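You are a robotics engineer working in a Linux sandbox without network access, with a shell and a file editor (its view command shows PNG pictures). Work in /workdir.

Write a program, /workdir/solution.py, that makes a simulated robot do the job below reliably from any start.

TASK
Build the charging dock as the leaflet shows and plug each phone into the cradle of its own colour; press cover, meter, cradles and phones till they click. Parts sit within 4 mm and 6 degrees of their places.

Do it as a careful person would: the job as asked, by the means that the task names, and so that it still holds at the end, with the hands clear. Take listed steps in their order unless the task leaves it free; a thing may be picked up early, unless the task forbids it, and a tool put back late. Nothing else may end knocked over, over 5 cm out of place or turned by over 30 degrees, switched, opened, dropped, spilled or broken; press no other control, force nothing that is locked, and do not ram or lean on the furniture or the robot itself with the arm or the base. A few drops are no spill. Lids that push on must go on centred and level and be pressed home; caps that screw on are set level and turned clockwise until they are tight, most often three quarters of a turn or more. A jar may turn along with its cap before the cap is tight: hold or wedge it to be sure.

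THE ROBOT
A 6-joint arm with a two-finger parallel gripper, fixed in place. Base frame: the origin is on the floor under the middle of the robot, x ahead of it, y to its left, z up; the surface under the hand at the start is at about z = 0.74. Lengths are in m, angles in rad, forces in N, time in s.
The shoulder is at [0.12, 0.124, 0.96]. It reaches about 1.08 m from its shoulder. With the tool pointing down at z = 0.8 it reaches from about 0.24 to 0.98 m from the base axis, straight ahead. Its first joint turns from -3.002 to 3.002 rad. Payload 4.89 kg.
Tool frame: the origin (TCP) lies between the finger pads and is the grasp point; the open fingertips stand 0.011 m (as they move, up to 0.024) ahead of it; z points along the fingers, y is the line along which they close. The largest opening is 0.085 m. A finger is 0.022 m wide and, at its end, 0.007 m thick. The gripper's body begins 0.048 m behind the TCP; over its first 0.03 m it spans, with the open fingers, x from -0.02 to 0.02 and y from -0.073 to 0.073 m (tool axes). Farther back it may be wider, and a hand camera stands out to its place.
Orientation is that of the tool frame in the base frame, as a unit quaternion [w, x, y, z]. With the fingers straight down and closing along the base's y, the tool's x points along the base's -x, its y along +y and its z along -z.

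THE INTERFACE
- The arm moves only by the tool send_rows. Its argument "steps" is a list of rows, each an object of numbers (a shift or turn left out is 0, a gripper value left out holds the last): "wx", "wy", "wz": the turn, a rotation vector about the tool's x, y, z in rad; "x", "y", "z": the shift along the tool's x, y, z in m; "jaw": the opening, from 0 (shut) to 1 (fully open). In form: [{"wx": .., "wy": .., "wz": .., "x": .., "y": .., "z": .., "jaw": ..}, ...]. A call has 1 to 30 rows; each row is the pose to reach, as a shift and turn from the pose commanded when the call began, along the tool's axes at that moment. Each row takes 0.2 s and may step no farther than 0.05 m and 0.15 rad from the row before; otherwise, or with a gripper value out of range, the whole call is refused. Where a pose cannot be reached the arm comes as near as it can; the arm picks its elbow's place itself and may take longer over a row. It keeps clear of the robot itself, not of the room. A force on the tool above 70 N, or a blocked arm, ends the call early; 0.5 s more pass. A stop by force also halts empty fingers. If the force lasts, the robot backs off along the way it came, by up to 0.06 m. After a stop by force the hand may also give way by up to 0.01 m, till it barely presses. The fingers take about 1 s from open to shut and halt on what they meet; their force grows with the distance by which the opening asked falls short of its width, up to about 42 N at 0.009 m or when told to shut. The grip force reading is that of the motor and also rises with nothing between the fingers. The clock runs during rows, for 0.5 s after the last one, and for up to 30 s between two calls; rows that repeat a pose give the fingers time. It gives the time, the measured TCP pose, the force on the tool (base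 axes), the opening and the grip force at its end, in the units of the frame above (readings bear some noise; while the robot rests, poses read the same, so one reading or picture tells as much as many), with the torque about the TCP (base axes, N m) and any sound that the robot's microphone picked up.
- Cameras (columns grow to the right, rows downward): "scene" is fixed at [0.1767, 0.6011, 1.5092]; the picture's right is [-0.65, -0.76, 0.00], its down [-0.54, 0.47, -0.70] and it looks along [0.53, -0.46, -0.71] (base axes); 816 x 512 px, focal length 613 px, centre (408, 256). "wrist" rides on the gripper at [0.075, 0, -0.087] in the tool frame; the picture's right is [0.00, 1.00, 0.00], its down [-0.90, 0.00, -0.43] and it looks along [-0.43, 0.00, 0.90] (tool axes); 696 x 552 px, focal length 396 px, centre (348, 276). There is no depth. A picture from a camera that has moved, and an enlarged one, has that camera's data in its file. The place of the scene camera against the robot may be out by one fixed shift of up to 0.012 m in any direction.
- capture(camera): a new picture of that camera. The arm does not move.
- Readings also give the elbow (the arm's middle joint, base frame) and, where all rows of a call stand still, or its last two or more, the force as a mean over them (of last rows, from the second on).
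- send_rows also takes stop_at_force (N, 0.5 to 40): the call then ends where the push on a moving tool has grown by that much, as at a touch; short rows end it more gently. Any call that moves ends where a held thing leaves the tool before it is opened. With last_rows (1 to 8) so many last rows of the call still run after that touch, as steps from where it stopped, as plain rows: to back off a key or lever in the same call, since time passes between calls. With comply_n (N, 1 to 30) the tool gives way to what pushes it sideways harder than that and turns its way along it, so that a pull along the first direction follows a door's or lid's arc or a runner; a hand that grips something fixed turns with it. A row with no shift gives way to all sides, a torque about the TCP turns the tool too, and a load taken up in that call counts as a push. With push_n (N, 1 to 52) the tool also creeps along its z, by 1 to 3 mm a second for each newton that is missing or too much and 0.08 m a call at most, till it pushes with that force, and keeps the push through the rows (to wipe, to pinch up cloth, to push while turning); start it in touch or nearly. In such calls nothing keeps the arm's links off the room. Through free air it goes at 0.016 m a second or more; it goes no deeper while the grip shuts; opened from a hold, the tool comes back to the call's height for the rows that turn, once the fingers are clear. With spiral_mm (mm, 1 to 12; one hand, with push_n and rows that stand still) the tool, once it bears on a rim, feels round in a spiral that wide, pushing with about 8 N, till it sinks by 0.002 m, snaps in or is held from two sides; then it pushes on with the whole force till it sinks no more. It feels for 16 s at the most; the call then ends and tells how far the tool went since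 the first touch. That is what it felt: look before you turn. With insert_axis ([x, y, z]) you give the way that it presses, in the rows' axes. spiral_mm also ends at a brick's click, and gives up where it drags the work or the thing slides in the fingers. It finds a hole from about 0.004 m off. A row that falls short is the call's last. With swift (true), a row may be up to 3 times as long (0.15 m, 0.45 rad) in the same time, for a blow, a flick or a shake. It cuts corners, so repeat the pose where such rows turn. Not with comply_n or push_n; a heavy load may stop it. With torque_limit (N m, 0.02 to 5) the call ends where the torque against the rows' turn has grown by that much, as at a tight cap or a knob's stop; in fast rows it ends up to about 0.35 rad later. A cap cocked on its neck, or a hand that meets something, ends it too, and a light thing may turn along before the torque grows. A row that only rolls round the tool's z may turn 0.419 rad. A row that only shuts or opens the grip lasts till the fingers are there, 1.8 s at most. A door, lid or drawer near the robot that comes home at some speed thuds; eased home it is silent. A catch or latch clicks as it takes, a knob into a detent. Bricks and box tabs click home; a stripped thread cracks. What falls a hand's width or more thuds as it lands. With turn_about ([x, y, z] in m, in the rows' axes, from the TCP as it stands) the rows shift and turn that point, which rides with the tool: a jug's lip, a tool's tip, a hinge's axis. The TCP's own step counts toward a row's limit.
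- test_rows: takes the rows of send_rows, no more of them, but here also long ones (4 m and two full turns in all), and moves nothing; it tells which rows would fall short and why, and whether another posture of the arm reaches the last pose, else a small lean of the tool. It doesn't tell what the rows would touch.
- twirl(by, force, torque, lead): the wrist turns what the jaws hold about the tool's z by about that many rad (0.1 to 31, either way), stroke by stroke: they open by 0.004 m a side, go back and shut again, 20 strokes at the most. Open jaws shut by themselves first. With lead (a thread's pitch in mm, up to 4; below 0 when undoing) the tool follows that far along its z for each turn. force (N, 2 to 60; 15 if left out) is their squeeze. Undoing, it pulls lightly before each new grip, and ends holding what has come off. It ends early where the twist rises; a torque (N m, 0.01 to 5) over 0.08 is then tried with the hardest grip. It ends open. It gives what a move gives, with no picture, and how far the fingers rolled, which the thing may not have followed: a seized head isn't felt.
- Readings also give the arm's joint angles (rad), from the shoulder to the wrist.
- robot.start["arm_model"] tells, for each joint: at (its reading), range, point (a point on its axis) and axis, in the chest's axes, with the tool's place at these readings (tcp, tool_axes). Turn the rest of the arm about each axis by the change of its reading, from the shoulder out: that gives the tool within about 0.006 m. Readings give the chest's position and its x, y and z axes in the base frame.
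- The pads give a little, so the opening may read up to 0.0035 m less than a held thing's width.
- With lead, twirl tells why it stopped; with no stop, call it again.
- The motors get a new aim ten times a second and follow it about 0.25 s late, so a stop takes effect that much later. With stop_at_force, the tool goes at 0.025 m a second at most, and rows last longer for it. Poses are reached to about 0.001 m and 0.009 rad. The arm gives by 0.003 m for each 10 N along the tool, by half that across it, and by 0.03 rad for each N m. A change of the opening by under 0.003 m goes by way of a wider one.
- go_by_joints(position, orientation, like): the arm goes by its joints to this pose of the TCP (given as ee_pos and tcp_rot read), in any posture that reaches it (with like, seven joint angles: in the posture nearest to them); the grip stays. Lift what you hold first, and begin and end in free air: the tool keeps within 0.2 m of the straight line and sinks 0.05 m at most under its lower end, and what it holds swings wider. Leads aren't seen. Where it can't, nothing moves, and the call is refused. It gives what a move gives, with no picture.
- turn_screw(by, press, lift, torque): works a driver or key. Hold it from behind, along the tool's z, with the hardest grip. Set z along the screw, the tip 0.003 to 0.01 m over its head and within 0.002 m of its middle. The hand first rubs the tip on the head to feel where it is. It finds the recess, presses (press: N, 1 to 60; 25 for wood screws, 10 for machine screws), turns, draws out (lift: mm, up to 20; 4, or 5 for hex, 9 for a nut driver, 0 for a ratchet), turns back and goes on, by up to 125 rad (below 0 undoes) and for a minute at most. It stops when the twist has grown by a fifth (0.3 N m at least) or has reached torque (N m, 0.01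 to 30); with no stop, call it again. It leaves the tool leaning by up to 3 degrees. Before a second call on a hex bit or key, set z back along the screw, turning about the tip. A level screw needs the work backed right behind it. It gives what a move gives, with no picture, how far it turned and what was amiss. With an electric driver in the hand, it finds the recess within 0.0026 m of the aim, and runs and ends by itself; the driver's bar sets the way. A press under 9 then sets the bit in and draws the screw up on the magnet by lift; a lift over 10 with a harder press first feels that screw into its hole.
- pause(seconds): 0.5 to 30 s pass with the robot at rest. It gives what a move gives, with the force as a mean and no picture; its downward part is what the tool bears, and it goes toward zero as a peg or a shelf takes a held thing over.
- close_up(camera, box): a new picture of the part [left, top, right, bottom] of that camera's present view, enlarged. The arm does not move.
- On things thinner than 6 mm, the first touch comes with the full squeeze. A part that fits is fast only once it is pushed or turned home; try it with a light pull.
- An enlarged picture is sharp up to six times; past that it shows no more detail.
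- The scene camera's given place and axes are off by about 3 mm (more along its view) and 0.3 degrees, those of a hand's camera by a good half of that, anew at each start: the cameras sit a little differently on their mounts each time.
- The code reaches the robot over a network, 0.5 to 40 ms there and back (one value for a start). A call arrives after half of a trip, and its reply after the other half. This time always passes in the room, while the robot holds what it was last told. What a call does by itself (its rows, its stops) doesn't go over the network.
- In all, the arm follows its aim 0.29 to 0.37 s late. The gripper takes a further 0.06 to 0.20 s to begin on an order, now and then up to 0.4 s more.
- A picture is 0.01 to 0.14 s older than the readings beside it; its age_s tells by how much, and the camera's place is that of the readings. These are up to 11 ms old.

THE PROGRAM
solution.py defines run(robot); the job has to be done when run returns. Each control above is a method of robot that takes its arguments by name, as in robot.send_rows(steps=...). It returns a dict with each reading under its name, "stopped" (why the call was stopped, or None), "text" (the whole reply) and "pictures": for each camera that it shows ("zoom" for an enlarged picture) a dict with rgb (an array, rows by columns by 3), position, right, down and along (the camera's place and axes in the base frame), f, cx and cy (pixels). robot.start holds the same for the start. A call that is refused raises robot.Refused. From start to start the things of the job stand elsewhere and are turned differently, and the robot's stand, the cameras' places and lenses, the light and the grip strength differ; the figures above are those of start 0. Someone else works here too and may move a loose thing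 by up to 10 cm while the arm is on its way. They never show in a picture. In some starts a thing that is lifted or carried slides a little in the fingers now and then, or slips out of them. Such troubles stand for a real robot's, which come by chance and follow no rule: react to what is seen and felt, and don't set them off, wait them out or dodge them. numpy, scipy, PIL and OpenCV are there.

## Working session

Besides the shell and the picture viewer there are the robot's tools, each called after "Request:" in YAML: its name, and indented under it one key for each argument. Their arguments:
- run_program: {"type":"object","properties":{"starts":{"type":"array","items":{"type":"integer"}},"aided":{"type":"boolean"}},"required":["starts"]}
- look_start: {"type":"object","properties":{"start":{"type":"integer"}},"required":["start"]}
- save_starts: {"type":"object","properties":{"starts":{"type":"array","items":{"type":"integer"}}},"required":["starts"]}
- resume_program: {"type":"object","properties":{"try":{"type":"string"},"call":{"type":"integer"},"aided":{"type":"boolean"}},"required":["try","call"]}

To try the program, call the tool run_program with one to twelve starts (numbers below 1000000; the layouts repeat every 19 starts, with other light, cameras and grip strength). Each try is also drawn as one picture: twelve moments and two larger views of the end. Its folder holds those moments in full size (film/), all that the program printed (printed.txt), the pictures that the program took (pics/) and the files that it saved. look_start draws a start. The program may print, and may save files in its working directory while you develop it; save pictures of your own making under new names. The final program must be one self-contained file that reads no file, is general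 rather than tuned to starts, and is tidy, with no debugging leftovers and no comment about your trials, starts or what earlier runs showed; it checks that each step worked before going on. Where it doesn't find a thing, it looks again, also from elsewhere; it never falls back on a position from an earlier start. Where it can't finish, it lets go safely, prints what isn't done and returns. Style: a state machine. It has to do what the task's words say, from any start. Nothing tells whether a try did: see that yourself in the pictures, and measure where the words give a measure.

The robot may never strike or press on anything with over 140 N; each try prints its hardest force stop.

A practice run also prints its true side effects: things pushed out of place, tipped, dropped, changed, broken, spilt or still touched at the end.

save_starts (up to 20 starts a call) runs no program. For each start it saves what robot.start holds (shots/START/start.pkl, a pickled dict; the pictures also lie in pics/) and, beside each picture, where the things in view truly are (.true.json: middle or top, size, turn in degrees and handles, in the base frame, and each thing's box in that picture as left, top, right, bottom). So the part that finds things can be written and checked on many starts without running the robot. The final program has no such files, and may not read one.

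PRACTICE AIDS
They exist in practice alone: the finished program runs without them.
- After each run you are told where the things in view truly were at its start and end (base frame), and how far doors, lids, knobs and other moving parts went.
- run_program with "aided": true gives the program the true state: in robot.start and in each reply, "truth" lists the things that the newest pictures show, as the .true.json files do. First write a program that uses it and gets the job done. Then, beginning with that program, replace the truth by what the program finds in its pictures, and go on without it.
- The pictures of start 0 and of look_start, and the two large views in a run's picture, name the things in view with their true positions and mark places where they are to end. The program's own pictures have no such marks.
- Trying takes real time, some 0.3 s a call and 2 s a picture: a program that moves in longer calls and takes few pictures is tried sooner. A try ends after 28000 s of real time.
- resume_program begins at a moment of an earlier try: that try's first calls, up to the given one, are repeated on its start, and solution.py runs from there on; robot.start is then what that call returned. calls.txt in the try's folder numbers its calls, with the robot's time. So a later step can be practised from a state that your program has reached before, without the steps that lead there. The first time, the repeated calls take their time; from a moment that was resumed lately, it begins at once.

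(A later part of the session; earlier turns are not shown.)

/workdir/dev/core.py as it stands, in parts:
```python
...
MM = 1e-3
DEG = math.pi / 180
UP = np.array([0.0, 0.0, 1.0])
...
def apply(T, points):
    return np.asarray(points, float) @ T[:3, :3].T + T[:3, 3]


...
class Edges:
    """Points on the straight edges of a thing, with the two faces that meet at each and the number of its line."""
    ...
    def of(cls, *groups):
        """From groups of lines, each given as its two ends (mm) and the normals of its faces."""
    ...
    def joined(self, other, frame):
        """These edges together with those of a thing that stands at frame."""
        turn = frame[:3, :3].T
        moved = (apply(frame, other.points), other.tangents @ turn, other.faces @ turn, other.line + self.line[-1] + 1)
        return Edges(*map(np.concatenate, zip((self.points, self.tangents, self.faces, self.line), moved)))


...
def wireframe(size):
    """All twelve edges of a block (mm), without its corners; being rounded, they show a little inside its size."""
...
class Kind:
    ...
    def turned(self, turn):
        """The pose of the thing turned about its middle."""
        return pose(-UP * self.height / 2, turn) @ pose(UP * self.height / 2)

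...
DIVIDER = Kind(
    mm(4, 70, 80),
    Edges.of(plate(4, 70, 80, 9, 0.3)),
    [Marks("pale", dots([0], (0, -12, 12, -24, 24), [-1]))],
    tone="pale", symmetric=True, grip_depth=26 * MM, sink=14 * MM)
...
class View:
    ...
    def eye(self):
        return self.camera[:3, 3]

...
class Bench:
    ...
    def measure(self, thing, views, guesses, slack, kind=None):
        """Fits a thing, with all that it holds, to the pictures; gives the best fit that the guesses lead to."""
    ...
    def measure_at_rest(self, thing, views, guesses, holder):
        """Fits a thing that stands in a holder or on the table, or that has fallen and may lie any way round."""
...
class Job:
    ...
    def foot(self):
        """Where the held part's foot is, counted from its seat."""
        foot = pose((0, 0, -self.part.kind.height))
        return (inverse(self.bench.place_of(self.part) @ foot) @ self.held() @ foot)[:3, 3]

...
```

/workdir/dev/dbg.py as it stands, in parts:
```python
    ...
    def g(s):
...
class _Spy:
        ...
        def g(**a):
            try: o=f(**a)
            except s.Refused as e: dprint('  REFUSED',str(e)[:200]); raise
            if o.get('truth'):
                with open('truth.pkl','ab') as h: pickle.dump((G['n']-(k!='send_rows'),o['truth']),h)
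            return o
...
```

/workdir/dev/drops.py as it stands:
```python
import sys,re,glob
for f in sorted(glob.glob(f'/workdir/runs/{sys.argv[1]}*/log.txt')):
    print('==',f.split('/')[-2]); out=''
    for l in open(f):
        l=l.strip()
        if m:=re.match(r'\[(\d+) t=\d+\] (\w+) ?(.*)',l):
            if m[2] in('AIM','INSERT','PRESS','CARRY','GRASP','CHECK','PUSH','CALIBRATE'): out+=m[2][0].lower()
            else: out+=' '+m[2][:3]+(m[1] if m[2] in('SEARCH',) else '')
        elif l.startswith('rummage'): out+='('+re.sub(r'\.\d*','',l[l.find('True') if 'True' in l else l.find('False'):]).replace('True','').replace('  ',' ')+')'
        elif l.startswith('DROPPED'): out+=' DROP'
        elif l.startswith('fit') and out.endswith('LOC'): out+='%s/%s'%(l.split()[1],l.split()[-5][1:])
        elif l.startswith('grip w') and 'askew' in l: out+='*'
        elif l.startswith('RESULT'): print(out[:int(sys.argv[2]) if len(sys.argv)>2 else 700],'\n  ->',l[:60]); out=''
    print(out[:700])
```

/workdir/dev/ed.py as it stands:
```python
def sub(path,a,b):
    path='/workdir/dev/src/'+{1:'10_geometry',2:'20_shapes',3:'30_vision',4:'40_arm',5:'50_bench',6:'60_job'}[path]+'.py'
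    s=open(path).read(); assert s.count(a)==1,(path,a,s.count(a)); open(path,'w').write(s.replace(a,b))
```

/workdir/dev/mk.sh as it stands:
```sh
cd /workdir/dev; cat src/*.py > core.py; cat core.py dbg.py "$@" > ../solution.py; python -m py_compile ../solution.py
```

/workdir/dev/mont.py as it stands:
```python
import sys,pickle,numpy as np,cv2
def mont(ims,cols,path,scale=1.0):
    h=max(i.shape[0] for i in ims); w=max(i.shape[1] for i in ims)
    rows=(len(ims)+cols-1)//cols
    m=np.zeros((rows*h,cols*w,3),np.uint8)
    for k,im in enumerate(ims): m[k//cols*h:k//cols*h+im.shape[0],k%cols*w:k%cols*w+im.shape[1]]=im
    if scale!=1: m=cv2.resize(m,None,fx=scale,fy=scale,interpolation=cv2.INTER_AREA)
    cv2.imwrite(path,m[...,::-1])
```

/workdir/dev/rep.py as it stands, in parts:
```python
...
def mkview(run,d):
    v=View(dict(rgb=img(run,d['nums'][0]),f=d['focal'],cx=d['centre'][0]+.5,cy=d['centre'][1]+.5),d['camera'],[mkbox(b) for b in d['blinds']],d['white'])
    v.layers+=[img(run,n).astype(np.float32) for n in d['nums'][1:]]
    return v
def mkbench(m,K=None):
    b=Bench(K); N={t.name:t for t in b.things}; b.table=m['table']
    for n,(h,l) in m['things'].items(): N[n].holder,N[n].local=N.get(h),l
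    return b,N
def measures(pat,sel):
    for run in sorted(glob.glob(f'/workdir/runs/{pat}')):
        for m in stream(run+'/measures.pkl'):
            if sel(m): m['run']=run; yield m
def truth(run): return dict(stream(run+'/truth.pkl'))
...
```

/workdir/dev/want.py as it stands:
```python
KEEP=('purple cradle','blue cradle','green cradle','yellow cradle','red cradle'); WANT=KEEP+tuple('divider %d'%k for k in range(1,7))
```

```bash
cd /workdir/dev && python drops.py 036 900 | grep -v "^ SURc" | cut -c1-700
```

```text
== 036_start19
  -> RESULT divider 1 FAILED {'LOCATE': 13, 'SEARCH': 1, 'PARK': 
 LOCm057/.98g DROP SEA254( [497 77 743] [100 -1 -0 ]) LOCm058/.74gc ALIaipc 
  -> RESULT divider 2 done {'LOCATE': 2, 'SEARCH': 1, 'ALIGN': 1}
 LOCm065/.98g DROP SEA296( [533 253 789 ] [ 3 5 99]) LOCm066/.45gc ALIa ALIa ALIa ALI PARc ALI PARc ALI PARc ALI PARc ALI PARc ALI PARc ALI PARc ALI FIN
== 036_start22
  -> RESULT divider 1 FAILED {'LOCATE': 11, 'SEARCH': 2, 'PARK': 
 LOCm053/.98g DROP SEA237( [ 657 -436 779] [-95 1 -29]) LOCm054/.69*g PAR LOCm056/.57*g SUR LOCm058/.82gc ALIaipc 
  -> RESULT divider 2 done {'LOCATE': 4, 'SEARCH': 1, 'PARK': 1, 
 LOC SEA301 LOCm065/.98g DROP SEA312( [ 585 -539 745] [-100 -0 0]) LOCm066/.59*g LOCm068/.28* SEA334( [ 605 -553 746] [-100 1 -1]) LOCm070/.82*g SUR LOCm072/.59g LOCm074/.59g LOCm076/.66g 
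  -> RESULT divider 3 FAILED {'LOCATE': 8, 'SEARCH': 3}
 LOCm078/.98g DROP SEA392c 
  -> RESULT divider 4 done {'LOCATE': 1, 'SEARCH': 1}
 LOCm081/.98g DROP SEA405( [ 660 -382 791] [ -4 -0 -99]) LOC SEA417( [ 769 -486 745] [-99 2 -1]) LOCm082/.77*g LOCm084/.78*g SUR LOCm086/.89gc ALI SEA464c ALIa ALIaiaiaiaiaia ALIaiaiaiaiaiaiaia ALI PAR LOCm101/.78gc ALIaiaiaiaia ALI SEA553c ALIaiaiaiai 
  -> RESULT divider 5 FAILED {'LOCATE': 6, 'SEARCH': 5, 'ALIGN': 
 LOCm110/.98g DROP SEA582( [ 664 -275 792] [54 -4 83]) LOCm111/.84gc ALIaipc 
  -> RESULT divider 6 done {'LOCATE': 2, 'SEARCH': 1, 'ALIGN': 1}
 FIN
== 036_start25
  -> RESULT divider 1 done {'LOCATE': 4, 'SEARCH': 1, 'ALIGN': 1}
 LOCm043/.91g DROP SEA180( [802 15 745] [-100 0 2]) LOCm044/.65*g LOCm046/.67*g PAR LOCm048/.67* LOCm050/.68*g LOCm052/.36* SEA220( [828 10 745] [-100 -1 -1]) LOCm054/.75*g LOCm056/.93*g PAR LOCm058/.93*g LOCm060/.93*g PAR LOCm062/.93*g SUR LOCm064/.93*g LOCm066/.92*g PAR LOCm068/.93*g 
  -> RESULT divider 2 FAILED {'LOCATE': 14, 'SEARCH': 2, 'PARK': 
 LOCm070/.88g DROP SEA314( [828 -15 745] [-100 -0 2]) LOCm071/.59*g LOCm073/.53* LOC* SEA335( [847 -20 745] [-100 2 1]) LOCm075/.78*g SUR LOCm077/.00* SEA366( [850 -5 743] [-99 -4 4]) LOCm079/.00* SEA380( [713 -36 804] [-28 -1 -95]) LOC* 
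  -> RESULT divider 3 FAILED {'LOCATE': 8, 'SEARCH': 5}
 LOCm081/.86g DROP SEA400( [684 252 791] [ -9 -18 97]) LOCm082/.53gc ALIaipc 
  -> RESULT divider 4 done {'LOCATE': 2, 'SEARCH': 1, 'ALIGN': 1}
 LOCm089/.71g DROP SEA444( [719 -35 768] [-100 0 -0]) LOCm090/.98 LOCm092/.95*g LOCm094/.93*g PAR LOCm096/.96*g LOCm098/.22* SEA485( [735 -1 757] [-93 34 -0]) LOCm100/.94*g LOCm102/.88* LOCm104/.95*g PAR LOCm106/.84*g LOCm108/.88* LOCm110/.95*g PAR LOCm112/.63*g SUR LOCm114/.65*g LOCm116/.66*g 
  -> RESULT divider 5 FAILED {'LOCATE': 16, 'SEARCH': 2, 'PARK': 
 LOCm118/.97g DROP SEA573( [680 9 767] [-99 -3 -0]) LOCm119/.59*g PARc PARc PARc PARc PAR LOCm121/.27* LOCm123/.77*g SUR LOCm125/.77*g PAR LOCm127/.00 SEA636( [688 254 785] [-7 -2 99]) LOCm129/.21 LOC SEA650( [687 254 789] [-5 -0 99]) LOCm131/.04gc ALIaipc 
  -> RESULT divider 6 done {'LOCATE': 9, 'SEARCH': 3, 'PARK': 6, 
 FIN
== 036_start28
  -> RESULT divider 1 done {'LOCATE': 9, 'SEARCH': 3, 'PARK': 2, 
 LOCm055/.97g DROP SEA250( [462 152 745] [100 0 0]) LOCm056/.65gc ALIaic 
  -> RESULT divider 2 done {'LOCATE': 2, 'SEARCH': 1, 'ALIGN': 1}
 LOCm063/.88g DROP SEA289c 
  -> RESULT divider 3 done {'LOCATE': 1, 'SEARCH': 1}
 LOCm066/.88g DROP SEA304( [530 -32 803] [-30 -0 95]) LOCm067/.78g LOCm069/.70g SUR LOC SEA339( [530 -33 803] [-32 -0 94]) LOCm071/.78g LOCm073/.80g LOCm075/.82g 
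  -> RESULT divider 4 FAILED {'LOCATE': 7, 'SEARCH': 2}
 LOCm077/.94g DROP SEA376( [366 26 743] [100 1 -1]) LOCm078/.57 LOCm080/.98*g LOCm082/.78*g PAR LOCm084/.97*g LOCm086/.43*g LOCm088/.36* SEA425( [356 44 744] [99 -0 4]) LOCm090/.78* LOCm092/.66g LOCm094/.82 LOCm096/.75*g LOCm098/.77* LOCm100/.75*g PAR LOCm102/.76*g SUR LOCm104/.75* 
  -> RESULT divider 5 FAILED {'LOCATE': 16, 'SEARCH': 2, 'PARK': 
 LOC* SEA512 LOC* SEA516 LOC* SEA520 LOC* SEA524 LOC* FIN
== 036_start31
  -> RESULT divider 1 done {'LOCATE': 3, 'SEARCH': 1, 'PARK': 1, 
 LOCm042/.98g DROP SEA184( [571 2 745] [-99 -3 2]) LOCm043/.69g LOCm045/.72g SUR LOCm047/.65*g LOCm049/.32* SEA231( [538 -10 744] [-100 3 0]) LOCm051/.62*g LOCm053/.28* SEA252( [522 -16 743] [-99 -2 4]) LOCm055/.65*g LOCm057/.65*g LOCm059/.69* LOCm061/.73*g LOCm063/.71*g PAR LOCm065/.55 LOCm067/.99gc SEA303( [658 215 745] [-100 -0 -2]) LOCm069/.66*g 
  -> RESULT divider 2 FAILED {'LOCATE': 16, 'SEARCH': 4, 'PARK': 
 LOCm071/.47 SEA324 LOCm072/.97g DROP SEA335( [657 218 745] [99 -3 -1]) LOCm073/.92* LOCm075/.71gc ALI SEA360 SURc ALIaiaiai SEA389cpcpcpc 
  -> RESULT divider 3 done {'LOCATE': 4, 'SEARCH': 4, 'ALIGN': 2}
 LOCm089/.97g DROP SEA513( [530 235 790] [ 6 1 -99]) LOC SEA525( [528 234 789] [ 1 0 -100 ]) LOC SEA537( [498 174 803] [-28 95 -3]) LOCm090/.40 LOCm092/.44 LOCm094/.50gc ALIa ALIa ALIaiaiaiaiaiaiaia ALI PARc ALI PARc ALI PARc ALI PARc ALI PARc ALI PARc ALI PARc ALI FIN
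== 036_start34
  -> RESULT divider 1 done {'LOCATE': 2, 'SEARCH': 1, 'ALIGN': 1}
 LOCm039/.79g DROP SEA187( [ 439 -131 743] [-100 1 0]) LOCm040/.96*g LOCm042/.35* SEA209( [ 464 -132 743] [-99 0 -4]) LOC* SEA221( [ 464 -132 744 ] [-100 1 -2]) LOCm044/.94*g SUR LOCm046/.77*g LOCm048/.74*g LOCm050/.71*g 
  -> RESULT divider 2 FAILED {'LOCATE': 8, 'SEARCH': 3}
 LOCm052/.97g DROP SEA278( [587 28 796 ] [-6 -0 99]) LOCm053/.67gc ALIaipc 
  -> RESULT divider 3 done {'LOCATE': 2, 'SEARCH': 1, 'ALIGN': 1}
 LOCm060/.88g DROP SEA322( [589 103 790] [ 3 -2 99]) LOCm061/.62gc ALIaipc 
  -> RESULT divider 4 done {'LOCATE': 2, 'SEARCH': 1, 'ALIGN': 1}
 LOCm068/.98g DROP SEA366( [674 147 758] [ 95 3 -28 ]) LOCm069/.75*g PAR LOCm071/.26* SEA387( [677 161 758 ] [ 96 -3 -27]) LOCm073/.60*g SUR LOCm075/.25* SEA418( [677 196 758] [96 3 27]) LOCm077/.90g LOCm079/.17 SEA439( [682 242 755] [ 96 -3 -25]) LOCm081/.80*g LOCm083/.16* 
  -> RESULT divider 5 FAILED {'LOCATE': 9, 'SEARCH': 5, 'PARK': 1
 LOCm085/.98g DROP SEA467( [685 266 756] [ 97 2 -23]) LOCm086/.86*g PAR LOCm088/.97* LOCm090/.87*g SUR LOCm092/.03* SEA510( [634 273 758] [ 94 -32 -1]) LOCm094/.69*g LOCm096/.51* LOCm098/.51*g LOCm100/.53* LOCm102/.62*g 
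  -> RESULT divider 6 FAILED {'LOCATE': 10, 'SEARCH': 2, 'PARK': 
 FIN
```

```bash
cd /workdir/runs && awk '/DROPPED divider 2/{f=1} /RESULT divider 2/{f=0} f' 036_start34/log.txt | grep -v recover | cut -c1-170 | head -60; echo ======; awk '/DROPPED divider 2/{f=1} /RESULT divider 2/{f=0} f' 036_start25/log.txt | grep -v recover | cut -c1-170 | head -70
```

```text
  DROPPED divider 2 8 10 [526.2 -64.2 936.5]
[187 t=334] SEARCH 
  rummage divider 2 6 True [ 439.2 -131.5 743.1] [-100. 1.6 0.9]
  cpu 25
[199 t=360] LOCATE divider 2
  fit m040 d= divider 2 [ -0.5 -0.2 0.2 -1.4 10.4 -15.8] merit 0.96 sup 0.97 seen 0.62
  fit m041 d= divider 2 [-1.1 0.3 -0.2 -0.4 -5.7 15.7] merit 0.96 sup 0.97 seen 0.62
  grip w 80 yaw -89 roll 0.00 pitch -0.00 at [ 399. -131.8 744. ] up [-100. 0.1 -0.2] askew
[202 t=384] GRASP 
  grip 59.5 F 20.4 [-1.8 0.5 10.8]
  asked 85.0
  grip 84.8 F 0.1 [-0.4 0. 2.8]
[207 t=392] LOCATE divider 2
  fit m042 d= divider 2 [ 0.1 0.7 -3. 8.9 -14.1 -1.2] merit 0.35 sup 0.35 seen 0.62
  fit m043 d= divider 2 [ 0. -0.3 -1. -10.8 -4.7 -4.4] merit 0.30 sup 0.30 seen 0.62
  grip w 80 yaw -89 roll 0.00 pitch -0.00 at [ 399. -131.8 744. ] up [-100. 0.1 -0.2] askew
[209 t=393] SEARCH 
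  rummage divider 2 6 True [ 464.5 -132. 743.2] [-99.9 0.3 -4.3]
  cpu 13
[221 t=413] LOCATE divider 2
  grip w 80 yaw -89 roll 0.04 pitch -0.00 at [ 424.6 -132.8 741.5] up [-99.9 0.3 -4.3] askew
[221 t=413] SEARCH 
  rummage divider 2 6 True [ 464.1 -132. 744. ] [-100. 1. -2.8]
  cpu 13
[233 t=445] LOCATE divider 2
  fit m044 d= divider 2 [ -0.9 -0.3 -0.2 -3.6 -19.8 -7.4] merit 0.94 sup 0.95 seen 0.62
  fit m045 d= divider 2 [ 0.7 0.6 0.2 -3.3 20.9 8.3] merit 0.93 sup 0.94 seen 0.62
  grip w 80 yaw -89 roll 0.01 pitch -0.00 at [ 424.3 -132.4 743.7] up [-100. 0.3 -0.8] askew
[235 t=465] GRASP 
  grip 67.9 F 20.3 [-11.1 0.8 8.3]
  asked 85.0
  grip 85.2 F 0.1 [-3.4 0.4 1.7]
[240 t=473] SURVEY 
[250 t=486] LOCATE divider 2
  fit m046 d= divider 2 [ -0. -0.3 0.5 -2.3 15.4 -20. ] merit 0.77 sup 0.77 seen 0.62
  fit m047 d= divider 2 [ -1. 0.4 -0.4 -1. -11.6 19.3] merit 0.77 sup 0.77 seen 0.62
  grip w 80 yaw -90 roll 0.00 pitch 0.02 at [ 425.2 -131.2 744.1] up [-100. -2. -0.] askew
[252 t=500] GRASP 
  grip 67.7 F 21.0 [-8. 0.6 9.2]
  asked 85.0
  grip 84.9 F 0.1 [-4.2 -0.2 2.3]
[257 t=507] LOCATE divider 2
  fit m048 d= divider 2 [-0.1 -0.3 0.1 2.7 2.1 22.5] merit 0.74 sup 0.74 seen 0.62
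  fit m049 d= divider 2 [ -0.2 0.1 -0.1 2.9 -1.6 -22.5] merit 0.74 sup 0.74 seen 0.62
  grip w 80 yaw -90 roll 0.00 pitch -0.00 at [ 425.1 -130.9 744.2] up [-100. 0.2 -0.3] askew
[259 t=508] GRASP 
  grip 54.3 F 8.0 [-6.4 0.5 11.7]
  asked 85.0
  grip 85.2 F 0.1 [-0.1 -0.1 0.4]
[264 t=517] LOCATE divider 2
  fit m050 d= divider 2 [-0. 0.7 0.2 0.1 -0.3 0.4] merit 0.71 sup 0.74 seen 0.62
  fit m051 d= divider 2 [ 0. -0.7 -0.2 0. 0.2 -0.4] merit 0.71 sup 0.74 seen 0.62
  grip w 80 yaw -90 roll 0.00 pitch -0.00 at [ 425. -131.6 744.2] up [-100. 0.3 -0.2] askew
[266 t=518] GRASP 
  grip 37.1 F 0.0 [-2. 0.8 13.4]
  asked 85.0
  grip 85.4 F 0.1 [0.1 0.2 0.9]
======
  DROPPED divider 2 8 10 [725.4 35.7 934.5]
[180 t=316] SEARCH 
  rummage divider 2 6 True [802.1 15.8 745.4] [-100. 0.5 2.1]
  cpu 25
[192 t=343] LOCATE divider 2
  fit m044 d= divider 2 [ 0.4 -0.3 -0.7 4.1 22.7 -7.7] merit 0.65 sup 0.76 seen 0.61
  fit m045 d= divider 2 [ -1.3 -0. 0.7 4.1 -21.6 7.5] merit 0.65 sup 0.76 seen 0.61
  grip w 70 yaw -9 roll -0.00 pitch 0.00 at [840.9 9.4 745.9] up [-100. -0.2 -0.2] askew
[194 t=364] GRASP 
  grip 0.0 F 14.9 [-1.9 0.2 12.1]
  asked 83.0
  grip 82.9 F 0.2 [0.1 0.1 0.5]
[199 t=373] LOCATE divider 2
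  fit m046 d= divider 2 [-0.2 -1.9 2. -3. -5.8 15.3] merit 0.67 sup 0.76 seen 0.62
  fit m047 d= divider 2 [ 0.2 2.1 -2. -2.6 5.2 -15.3] merit 0.66 sup 0.75 seen 0.62
  grip w 80 yaw -99 roll 0.00 pitch 0.01 at [842.5 7.2 746.1] up [-100. 1.3 0.4] askew
[201 t=377] GRASP 
  grip 79.8 F 24.5 [-0.6 -0. 2. ]
[205 t=383] PARK 
  at [802.2 13.8 806.7] [-0.1 0.8 -0.5]
  >> 207 ["stopped in row 2: the force on the tool changed by as much as was asked; the commanded pose now lies on the row's line, as far along as the tool got", "STOPPED
  at [802.9 14.3 755.5] [ 0.8 -0.1 0.7]
  at [802.9 14.3 755.5] [ 0.1 -0. 0.1]
  at [802.6 14.3 806.7] [-0.2 0. -0.2]
[209 t=390] LOCATE divider 2
  fit m048 d= divider 2 [ 0.4 0.5 -0.3 0.2 4.7 5.8] merit 0.67 sup 0.77 seen 0.62
  fit m049 d= divider 2 [-0. -0.7 0.3 -0.9 -5.3 0.9] merit 0.74 sup 0.85 seen 0.62
  grip w 80 yaw 81 roll 0.00 pitch -0.01 at [763.3 20.3 745.8] up [-100. -1.2 0.1] askew
[211 t=392] LOCATE divider 2
  fit m050 d= divider 2 [-0. 0.1 -0.1 1. 1.5 -6. ] merit 0.68 sup 0.78 seen 0.62
  fit m051 d= divider 2 [-0.1 -0.2 0.1 1.2 -1. 6. ] merit 0.68 sup 0.78 seen 0.62
  grip w 80 yaw -99 roll 0.00 pitch 0.02 at [763.4 20.2 745.8] up [-100. -1.8 -0. ] askew
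[213 t=393] GRASP 
  grip 0.0 F 15.0 [-1.8 0.3 19.1]
  asked 85.0
  grip 85.0 F 0.1 [ 0.1 -0.1 0.2]
[218 t=404] LOCATE divider 2
  fit m052 d= divider 2 [-0.4 -1.1 -2.3 -6.2 3.1 9.9] merit 0.36 sup 0.40 seen 0.62
  fit m053 d= divider 2 [-0.5 1.5 2.9 0.3 8.8 -6.1] merit 0.37 sup 0.40 seen 0.62
  grip w 80 yaw -99 roll 0.00 pitch 0.02 at [763.4 20.2 745.8] up [-100. -1.8 -0. ] askew
[220 t=405] SEARCH 
  rummage divider 2 6 True [828.9 10.2 745.4] [-100. -1.1 -1.6]
  cpu 13
[232 t=425] LOCATE divider 2
  fit m054 d= divider 2 [ -1.3 -0.4 0.6 6. -17.5 13.2] merit 0.75 sup 0.76 seen 0.61
  fit m055 d= divider 2 [ 0.1 -0.1 -0.6 6.1 19. -13.8] merit 0.75 sup 0.76 seen 0.61
  grip w 70 yaw -9 roll -0.00 pitch 0.00 at [788.8 16.5 746. ] up [-100. 0.2 0.1] askew
[234 t=444] GRASP 
  grip 0.0 F 15.1 [-1.5 0.7 13.1]
  asked 83.0
  grip 83.6 F 0.1 [-0.1 0.2 0.9]
[239 t=453] LOCATE divider 2
  fit m056 d= divider 2 [-0.3 5.2 -1.1 0.5 -2. 4.5] merit 0.93 sup 0.94 seen 0.61
  fit m057 d= divider 2 [-0.1 -5.2 1.1 0. 2.4 -3.9] merit 0.93 sup 0.94 seen 0.61
  grip w 70 yaw -9 roll -0.01 pitch 0.00 at [789.1 11.3 746.3] up [-100. 0.7 0.3] askew
[241 t=454] GRASP 
  grip 70.1 F 24.7 [0.2 0.1 0.3]
[245 t=460] PARK 
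  at [847.7 2.4 812. ] [-0.9 -0.1 -0.6]
  >> 247 ["stopped in row 2: the force on the tool changed by as much as was asked; the commanded pose now lies on the row's line, as far along as the tool got", "STOPPED
  at [847.8 2.1 759.6] [ 0.6 -0.1 -0.3]
  at [847.8 2.1 759.6] [ 0.3 -0.2 0.1]
  at [847.5 2.3 811.5] [ 1.1 -0.1 0.6]
[249 t=466] LOCATE divider 2
  fit m058 d= divider 2 [ 0. 0.3 0. -0.6 2.4 -3.4] merit 0.93 sup 0.94 seen 0.61
  fit m059 d= divider 2 [-0.2 -0.2 -0. -0.6 -2.3 3.3] merit 0.93 sup 0.94 seen 0.61
  grip w 70 yaw -9 roll -0.00 pitch 0.00 at [789. 11. 746.3] up [-100. 0.4 0.1] askew
[251 t=468] GRASP 
  grip 0.0 F 15.1 [-1.1 0.6 11.4]
  asked 83.0
```

```bash
cd /workdir/dev && export OMP_NUM_THREADS=1; cat > t_flat.py <<'E'
from rep import *
import sys
refit=len(sys.argv)>2
last=None; out=[]
for m in measures(sys.argv[1]+'*',lambda m:m['allround'] and 'divider' in m['thing'] and 'LOCATE' in m['name']):
    n=m['views'][0]['nums'][0]
    if (m['run'],n)==last: continue
    last=(m['run'],n)
    T=truth(m['run']); k=max(x for x in T if x<=n)
    f=m['fit']; extra=''
    if refit:
        b,N=mkbench(m); p=N[m['thing']]; p.fallen=True
        fit=b.measure_at_rest(p,[mkview(m['run'],m['views'][0])],[m['guess']],None); f=fit.frame; extra='sup %.2f merit %.2f'%(fit.support,fit.merit)
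    mid=apply(f,(0,0,-0.04))
    ds=[np.array(t['middle']) for t in T[k] if t['name']=='divider']
    if not ds: continue
    d=min(ds,key=lambda d:np.linalg.norm(d-mid))
    print(m['run'][-7:],m['name'][:4],n-k,'true',d*1000,'err',(mid-d)*1000,'normal z %.3f'%abs(f[2,0]),'table %.1f'%(1000*m['table']),extra)
E
python - <<'E'
from rep import *
T=truth('/workdir/runs/036_start34'); k=sorted(T)[30]; print(T[k][0])
E
python t_flat.py 036 | awk 'NR%2==0' | head -60
```

```text
{'name': 'dock base', 'centre': [0.59, 0.095, 0.753], 'size': [0.305, 0.116, 0.022], 'yaw': -90.0, 'tilt': 0, 'foot_top_z': [0.742, 0.764]}Traceback (most recent call last):
  File "/workdir/dev/t_flat.py", line 15, in <module>
    ds=[np.array(t['middle']) for t in T[k] if t['name']=='divider']
                 ~^^^^^^^^^^
KeyError: 'middle'
```

```bash
cd /workdir/dev && export OMP_NUM_THREADS=1; sed -i "s/t\['middle'\]/t['centre']/" t_flat.py; python t_flat.py 036 | awk 'NR%2==0' | head -60
```

```text
start19 m035 0 true [611.  31. 744.] err [-0.9 -0.1  3.1] normal z 1.000 table 741.4 
start19 m039 0 true [614.  30. 744.] err [-0.7  0.7  3. ] normal z 1.000 table 741.4 
start19 m043 0 true [613.  27. 744.] err [-1.2  0.   3.3] normal z 1.000 table 741.4 
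start19 m047 0 true [617.  24. 744.] err [-1.4  0.9  3.4] normal z 1.000 table 741.4 
start19 m051 0 true [619.  23. 744.] err [-1.2  0.6  3.2] normal z 1.000 table 741.4 
start19 m055 0 true [616.  13. 744.] err [-0.9 -0.   3.4] normal z 1.000 table 741.4 
start19 m066 0 true [539. 257. 789.] err [-2.5 -0.2 -1.2] normal z 0.009 table 741.4 
start22 m035 0 true [ 748. -438.  758.] err [-0.4 -0.9  3.2] normal z 0.960 table 742.2 
start22 m039 0 true [ 748. -439.  758.] err [-0.2 -0.1  2.9] normal z 0.960 table 742.2 
start22 m043 0 true [ 748. -439.  758.] err [-0.1 -0.3  3.1] normal z 0.960 table 742.2 
start22 m047 0 true [ 748. -441.  758.] err [-0.1 -0.3  3.1] normal z 0.960 table 742.2 
start22 m051 0 true [ 754. -454.  757.] err [-0.5  0.1  2.7] normal z 0.966 table 742.2 
start22 m056 0 true [ 654. -436.  779.] err [0.5 0.3 3.6] normal z 0.939 table 742.2 
start22 m066 0 true [ 586. -540.  744.] err [0.3 0.9 2.2] normal z 1.000 table 742.2 
start22 m070 0 true [ 606. -554.  744.] err [-1.  -0.1  2.7] normal z 1.000 table 742.2 
start22 m074 0 true [ 598. -568.  744.] err [-2.2  1.6  1.8] normal z 1.000 table 742.2 
start22 m082 0 true [ 769. -486.  744.] err [-0.4 -0.8  2.9] normal z 1.000 table 742.2 
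start22 m086 0 true [ 777. -503.  744.] err [-2.4 -1.4  1.7] normal z 1.000 table 742.2 
start22 m111 0 true [ 664. -276.  793.] err [-0.2  2.2  0.1] normal z 0.568 table 742.2 
start25 m034 0 true [684. 106. 776.] err [-0.4 -0.3  2.3] normal z 0.925 table 741.7 
start25 m044 0 true [802.  16. 744.] err [-0.6 -0.3  1.9] normal z 1.000 table 741.7 
start25 m048 0 true [803.  14. 744.] err [-0.2 -0.   1.7] normal z 1.000 table 741.7 
start25 m052 0 true [829.  10. 744.] err [-23.6   5.    2.4] normal z 1.000 table 741.7 
start25 m056 0 true [829.   5. 744.] err [-0.4  0.1  2.2] normal z 1.000 table 741.7 
start25 m060 0 true [830.   2. 744.] err [-1.   0.2  2. ] normal z 1.000 table 741.7 
start25 m064 0 true [830.   1. 744.] err [-0.4 -0.2  2.3] normal z 1.000 table 741.7 
start25 m068 0 true [830.  -6. 744.] err [-0.1  0.4  2.1] normal z 1.000 table 741.7 
start25 m073 0 true [847. -20. 744.] err [-4.7  1.4  2.3] normal z 1.000 table 741.7 
start25 m077 0 true [851.  -6. 744.] err [-0.2 -0.   1.7] normal z 1.000 table 741.7 
start25 m082 0 true [683. 253. 795.] err [ 1.2 -0.7 -2.3] normal z 0.106 table 741.7 
start25 m092 0 true [718. -35. 767.] err [0.2 0.3 2. ] normal z 1.000 table 741.7 
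start25 m096 0 true [719. -33. 767.] err [0.1 0.2 2.1] normal z 1.000 table 741.7 
start25 m100 0 true [736.  -2. 757.] err [-0.5  0.   1.5] normal z 0.933 table 741.7 
start25 m104 0 true [744.  -3. 756.] err [-0.1 -0.   2.5] normal z 0.934 table 741.7 
start25 m108 0 true [754.  -3. 756.] err [-0.7 -0.8  2.2] normal z 0.939 table 741.7 
start25 m112 0 true [757.  -2. 756.] err [-0.9  0.6  1.7] normal z 0.941 table 741.7 
start25 m116 0 true [756.  -7. 757.] err [-1.   0.8  1.5] normal z 0.932 table 741.7 
start25 m121 0 true [689.  20. 767.] err [-8.9 -9.9  2. ] normal z 1.000 table 741.7 
start25 m125 0 true [688.  16. 767.] err [-0.6  0.3  1. ] normal z 1.000 table 741.7 
start25 m129 0 true [689. 254. 790.] err [-2.   3.7 -4.4] normal z 0.079 table 741.7 
start28 m034 0 true [681. -31. 744.] err [-0.3 -0.8  1.9] normal z 1.000 table 740.9 
start28 m038 0 true [688. -35. 744.] err [-1.1 -0.2  2.1] normal z 1.000 table 740.9 
start28 m042 0 true [681.   3. 744.] err [  6.3 -39.6   2.2] normal z 1.000 table 740.9 
start28 m046 0 true [674.  52. 744.] err [  7.7 -48.7   1.8] normal z 1.000 table 740.9 
start28 m056 0 true [463. 153. 744.] err [ 0.4 -1.7  1.2] normal z 1.000 table 740.9 
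start28 m069 0 true [534. -34. 801.] err [-3.5  8.2  2.4] normal z 0.355 table 740.9 
start28 m073 0 true [534. -35. 801.] err [-1.5  2.7  3.3] normal z 0.397 table 740.9 
start28 m078 0 true [367.  26. 742.] err [2.4 2.2 1.1] normal z 0.999 table 740.9 
start28 m082 0 true [364.  30. 742.] err [0.2 0.1 1.4] normal z 1.000 table 740.9 
start28 m086 0 true [351.  49. 742.] err [ 16.5 -22.2   1.6] normal z 1.000 table 740.9 
start28 m090 0 true [356.  45. 742.] err [ 0.2 -0.9  1.9] normal z 1.000 table 740.9 
start28 m094 0 true [361.  50. 742.] err [-0.3 -0.3  0.9] normal z 1.000 table 740.9 
start28 m098 0 true [355.  63. 742.] err [-0.4 -1.   1.9] normal z 1.000 table 740.9 
start28 m102 0 true [355.  63. 742.] err [-0.6 -0.9  1.8] normal z 1.000 table 740.9 
start31 m033 0 true [561.  -2. 744.] err [0.3 0.1 1.4] normal z 1.000 table 739.9 
start31 m043 0 true [572.   2. 744.] err [ 0.5 -0.   1. ] normal z 1.000 table 739.9 
start31 m047 0 true [568.  -1. 744.] err [-0.2  1.2  1.5] normal z 1.000 table 739.9 
start31 m051 0 true [538. -11. 743.] err [0.9 0.2 1.6] normal z 1.000 table 739.9 
start31 m055 0 true [523. -18. 743.] err [0.4 1.2 1.7] normal z 0.999 table 739.9 
start31 m059 0 true [512. -22. 743.] err [0.1 0.7 1.4] normal z 1.000 table 739.9 
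```

```bash
cd /workdir/dev && cat sheet.py; python - <<'E'
import cv2,glob,numpy as np
def crop(run,n):
    f=glob.glob(f'/workdir/runs/{run}/m{n:03d}*')[0]; im=cv2.imread(f)
    m=(im[...,0]>200)&(im[...,1]<90)&(im[...,2]>200); ys,xs=np.nonzero(m); cy,cx=int(ys.mean()),int(xs.mean())
    im=cv2.copyMakeBorder(im,130,130,130,130,cv2.BORDER_REPLICATE)[cy:cy+260,cx:cx+260]
    return cv2.resize(im,None,fx=1.8,fy=1.8,interpolation=cv2.INTER_CUBIC)
L=[('036_start19',35),('036_start22',35),('036_start25',44),('036_start25',92),('036_start28',69),('036_start34',40)]
c=[crop(*x) for x in L]
cv2.imwrite('/tmp/s.png',np.vstack([np.hstack(c[:3]),np.hstack(c[3:])]))
E
```

```text
import sys,glob,cv2,numpy as np
from mont import mont
run=sys.argv[1]; ims=[]
for n in sys.argv[2:]:
    if n.isdigit(): f=sorted(glob.glob(f'../runs/{run}/m{int(n):03d}_*'))[0]
    elif '/' in n and ':' in n: r,k=n.split('/:'); f=sorted(glob.glob(f'../runs/{r}/m{int(k):03d}_*'))[0]
    else: f=sorted(glob.glob(f'../runs/{run}/{n}'))[0]
    im=cv2.imread(f)[...,::-1].copy()
    if im.shape[1]>900: im=cv2.resize(im,None,fx=816/im.shape[1],fy=816/im.shape[1],interpolation=cv2.INTER_AREA)
    cv2.putText(im,f.split('/')[-1][:34],(5,20),0,0.6,(255,255,0),2); ims.append(im)
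mont(ims,2 if len(ims)<=4 else 3,'/tmp/s.png',1.0 if len(ims)<=4 else 0.8)
```

View /tmp/s.png

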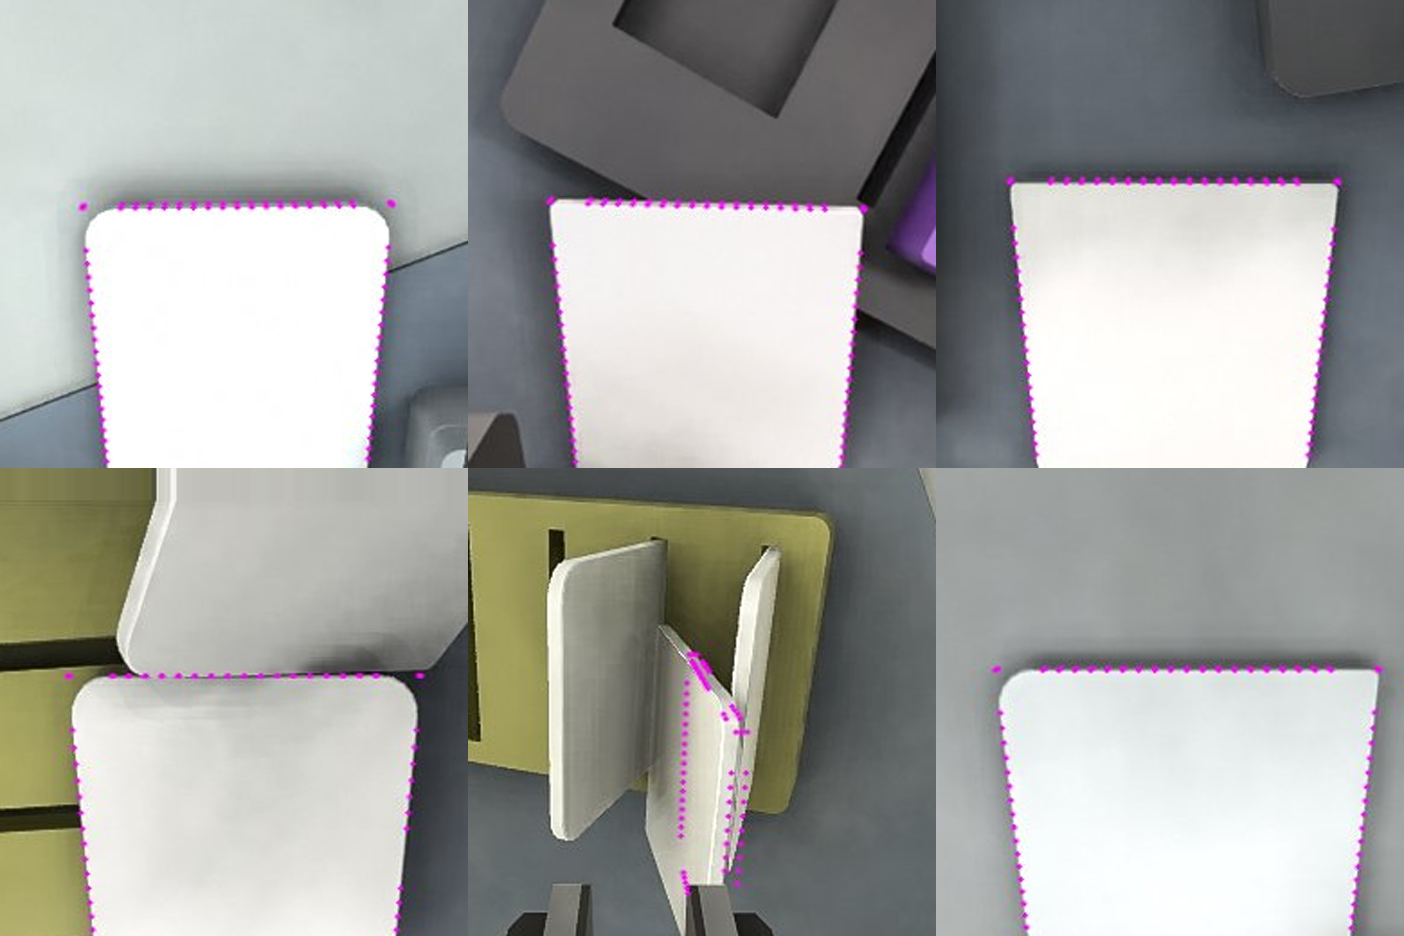

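```bash
cd /workdir/dev && cat > e_tmp.py <<'E'
from ed import sub
sub(2,'''def wireframe(size):
    """All twelve edges of a block (mm), without its corners; being rounded, they show a little inside its size."""
    half, axes, lines = np.array(size) / 2, np.eye(3), []
    for k, a, b in itertools.product(range(3), (1, -1), (1, -1)):
        faces = a * axes[k - 1], b * axes[k - 2]
        lines.append((*((sum(faces) + end * axes[k]) * (half - 0.5) - UP * half for end in (-0.75, 0.75)), faces))
    return lines
''','''def wireframe(size, inset):
    """All twelve edges of a block (mm), without its corners; being rounded, they show a little inside its size."""
    half, axes, lines = np.array(size) / 2, np.eye(3), []
    for k, a, b in itertools.product(range(3), (1, -1), (1, -1)):
        faces = a * axes[k - 1], b * axes[k - 2]
        lines.append((*((sum(faces) + end * axes[k]) * (half - inset) - UP * half for end in (-0.75, 0.75)), faces))
    return lines


def shoulders(thickness, width, height, radius):
    """The corners of an upright plate (mm) that is round at its top and square at its foot."""
    lines = []
    for side, end in itertools.product((1, -1), repeat=2):
        face, outward = np.array([side, 0, 0]), np.array([0, end, 0])
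        corner = (thickness * face + width * outward) / 2
        normals = [math.cos(angle) * outward + math.sin(angle) * UP for angle in np.array([22, 45, 68]) * DEG]
        arc = [corner + radius * (normal - outward - UP) for normal in normals]
        lines += [(a, b, (face, normals[1])) for a, b in itertools.pairwise(arc)]
        lines += [(corner - height * UP + way, corner - height * UP + 3 * way, (face, rim))
                  for way, rim in ((UP, outward), (-outward, -UP))]
    return lines
''')
sub(2,'''    clicks: bool = False
    least_merit: float = 0.6
''','''    clicks: bool = False
    least_merit: float = 0.6
    rim: list = None
''')
sub(2,'''        return replace(self, edges=Edges.of(wireframe(self.size / MM)).joined(features, np.eye(4)),
''','''        return replace(self, edges=Edges.of(self.rim or wireframe(self.size / MM, 0.5)).joined(features, np.eye(4)),
''')
sub(2,'''    tone="pale", symmetric=True, grip_depth=26 * MM, sink=14 * MM)''','''    tone="pale", symmetric=True, grip_depth=26 * MM, sink=14 * MM,
    rim=wireframe((4, 70, 80), 0) + shoulders(4, 70, 80, 8))''')
E
python e_tmp.py && sh mk.sh want.py exp13.py && cat > t_flat2.py <<'E'
from rep import *
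import sys,core
last=None; E=[]
for r in map(float,sys.argv[2:]):
  DIVIDER.rim=wireframe((4,70,80),0)+shoulders(4,70,80,r); DIVIDER.__dict__.pop('all_round',None); K=DIVIDER.all_round
  D=[];Z=[]
  for i,m in enumerate(measures(sys.argv[1]+'*',lambda m:m['allround'] and 'divider' in m['thing'] and 'LOCATE' in m['name'] and abs(m['fit'][2,0])>0.9)):
    if i%6: continue
    n=m['views'][0]['nums'][0]; T=truth(m['run']); k=max(x for x in T if x<=n)
    b,N=mkbench(m); p=N[m['thing']]; v=mkview(m['run'],m['views'][0])
    ds=[np.array(t['centre']) for t in T[k] if t['name']=='divider']; mid=apply(m['fit'],(0,0,-0.04))
    if not ds or min(np.linalg.norm(d-mid) for d in ds)>0.005: continue
    d=min(ds,key=lambda d:np.linalg.norm(d-mid))
    fs=[b.measure(p,[v],[g],(*0.005-0.003*abs(g[2,:3]),0.05,0.05,0.05),K) for g in (m['fit'],m['fit']@K.turned((math.pi,0,0)))]
    f=max(fs,key=lambda f:f.support); D.append(abs(fs[0].support-fs[1].support)); Z.append((apply(f.frame,(0,0,-0.04))-d)[2])
  print(r,len(D),'margin',np.percentile(D,[0,10,50,90])*100,'z err',np.percentile(Z,[0,10,50,90,100])*1000)
E
OMP_NUM_THREADS=1 python t_flat2.py 036 6 7 8 9; grep -n "divider 2" ../runs/035_start123/log.txt | tail -8 | cut -c1-150
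```

```text
6.0 39 margin [ 0.6  1.8  8.2 15.4] z err [-1.2 -1.  -0.4  0.6  1.2]
7.0 39 margin [ 0.4  6.5 13.5 19.9] z err [-0.9 -0.8 -0.3  0.5  0.6]
8.0 39 margin [ 3.4 10.6 15.  21.6] z err [-1.1 -0.8 -0.3  0.5  0.8]
9.0 39 margin [ 6.5 10.4 15.  20.1] z err [-1.  -0.7 -0.2  0.5  1.2]
252:  recover divider 2 False divider rack 
253:  rummage divider 2 6 True [478.9 80. 743.9] [-100. 1.6 -0.4]
255:[254 t=397] LOCATE divider 2
256:  fit m061 d= divider 2 [ -0.7 0.1 0.6 -0.5 1. -17.2] merit 0.78 sup 0.96 seen 0.61
257:  fit m062 d= divider 2 [-0.8 -0.1 -0.6 -0.5 -0.7 17.2] merit 0.78 sup 0.96 seen 0.61
264:  fit m064 d= divider 2 [-1.6 1.1 -0.1 -1.2 0.4 4.1] merit 0.66 sup 0.67 seen 0.57
265:  fit m065 d= divider 2 [ 0.3 4. -4.1 4.7 -39.3 5.1] merit 0.97 sup 0.99 seen 0.61
280:  fit m067 d= divider 2 [ 1.9 -0.6 0.3 2.1 23.6 -2.7] merit 0.97 sup 0.99 seen 0.47
```

```bash
cd /workdir/dev && sed -i 's/shoulders(4, 70, 80, 8))/shoulders(4, 70, 80, 8.5))/' src/20_shapes.py && python sheet.py 035_start123 61 65 67 73
```

```text
(no output)
```

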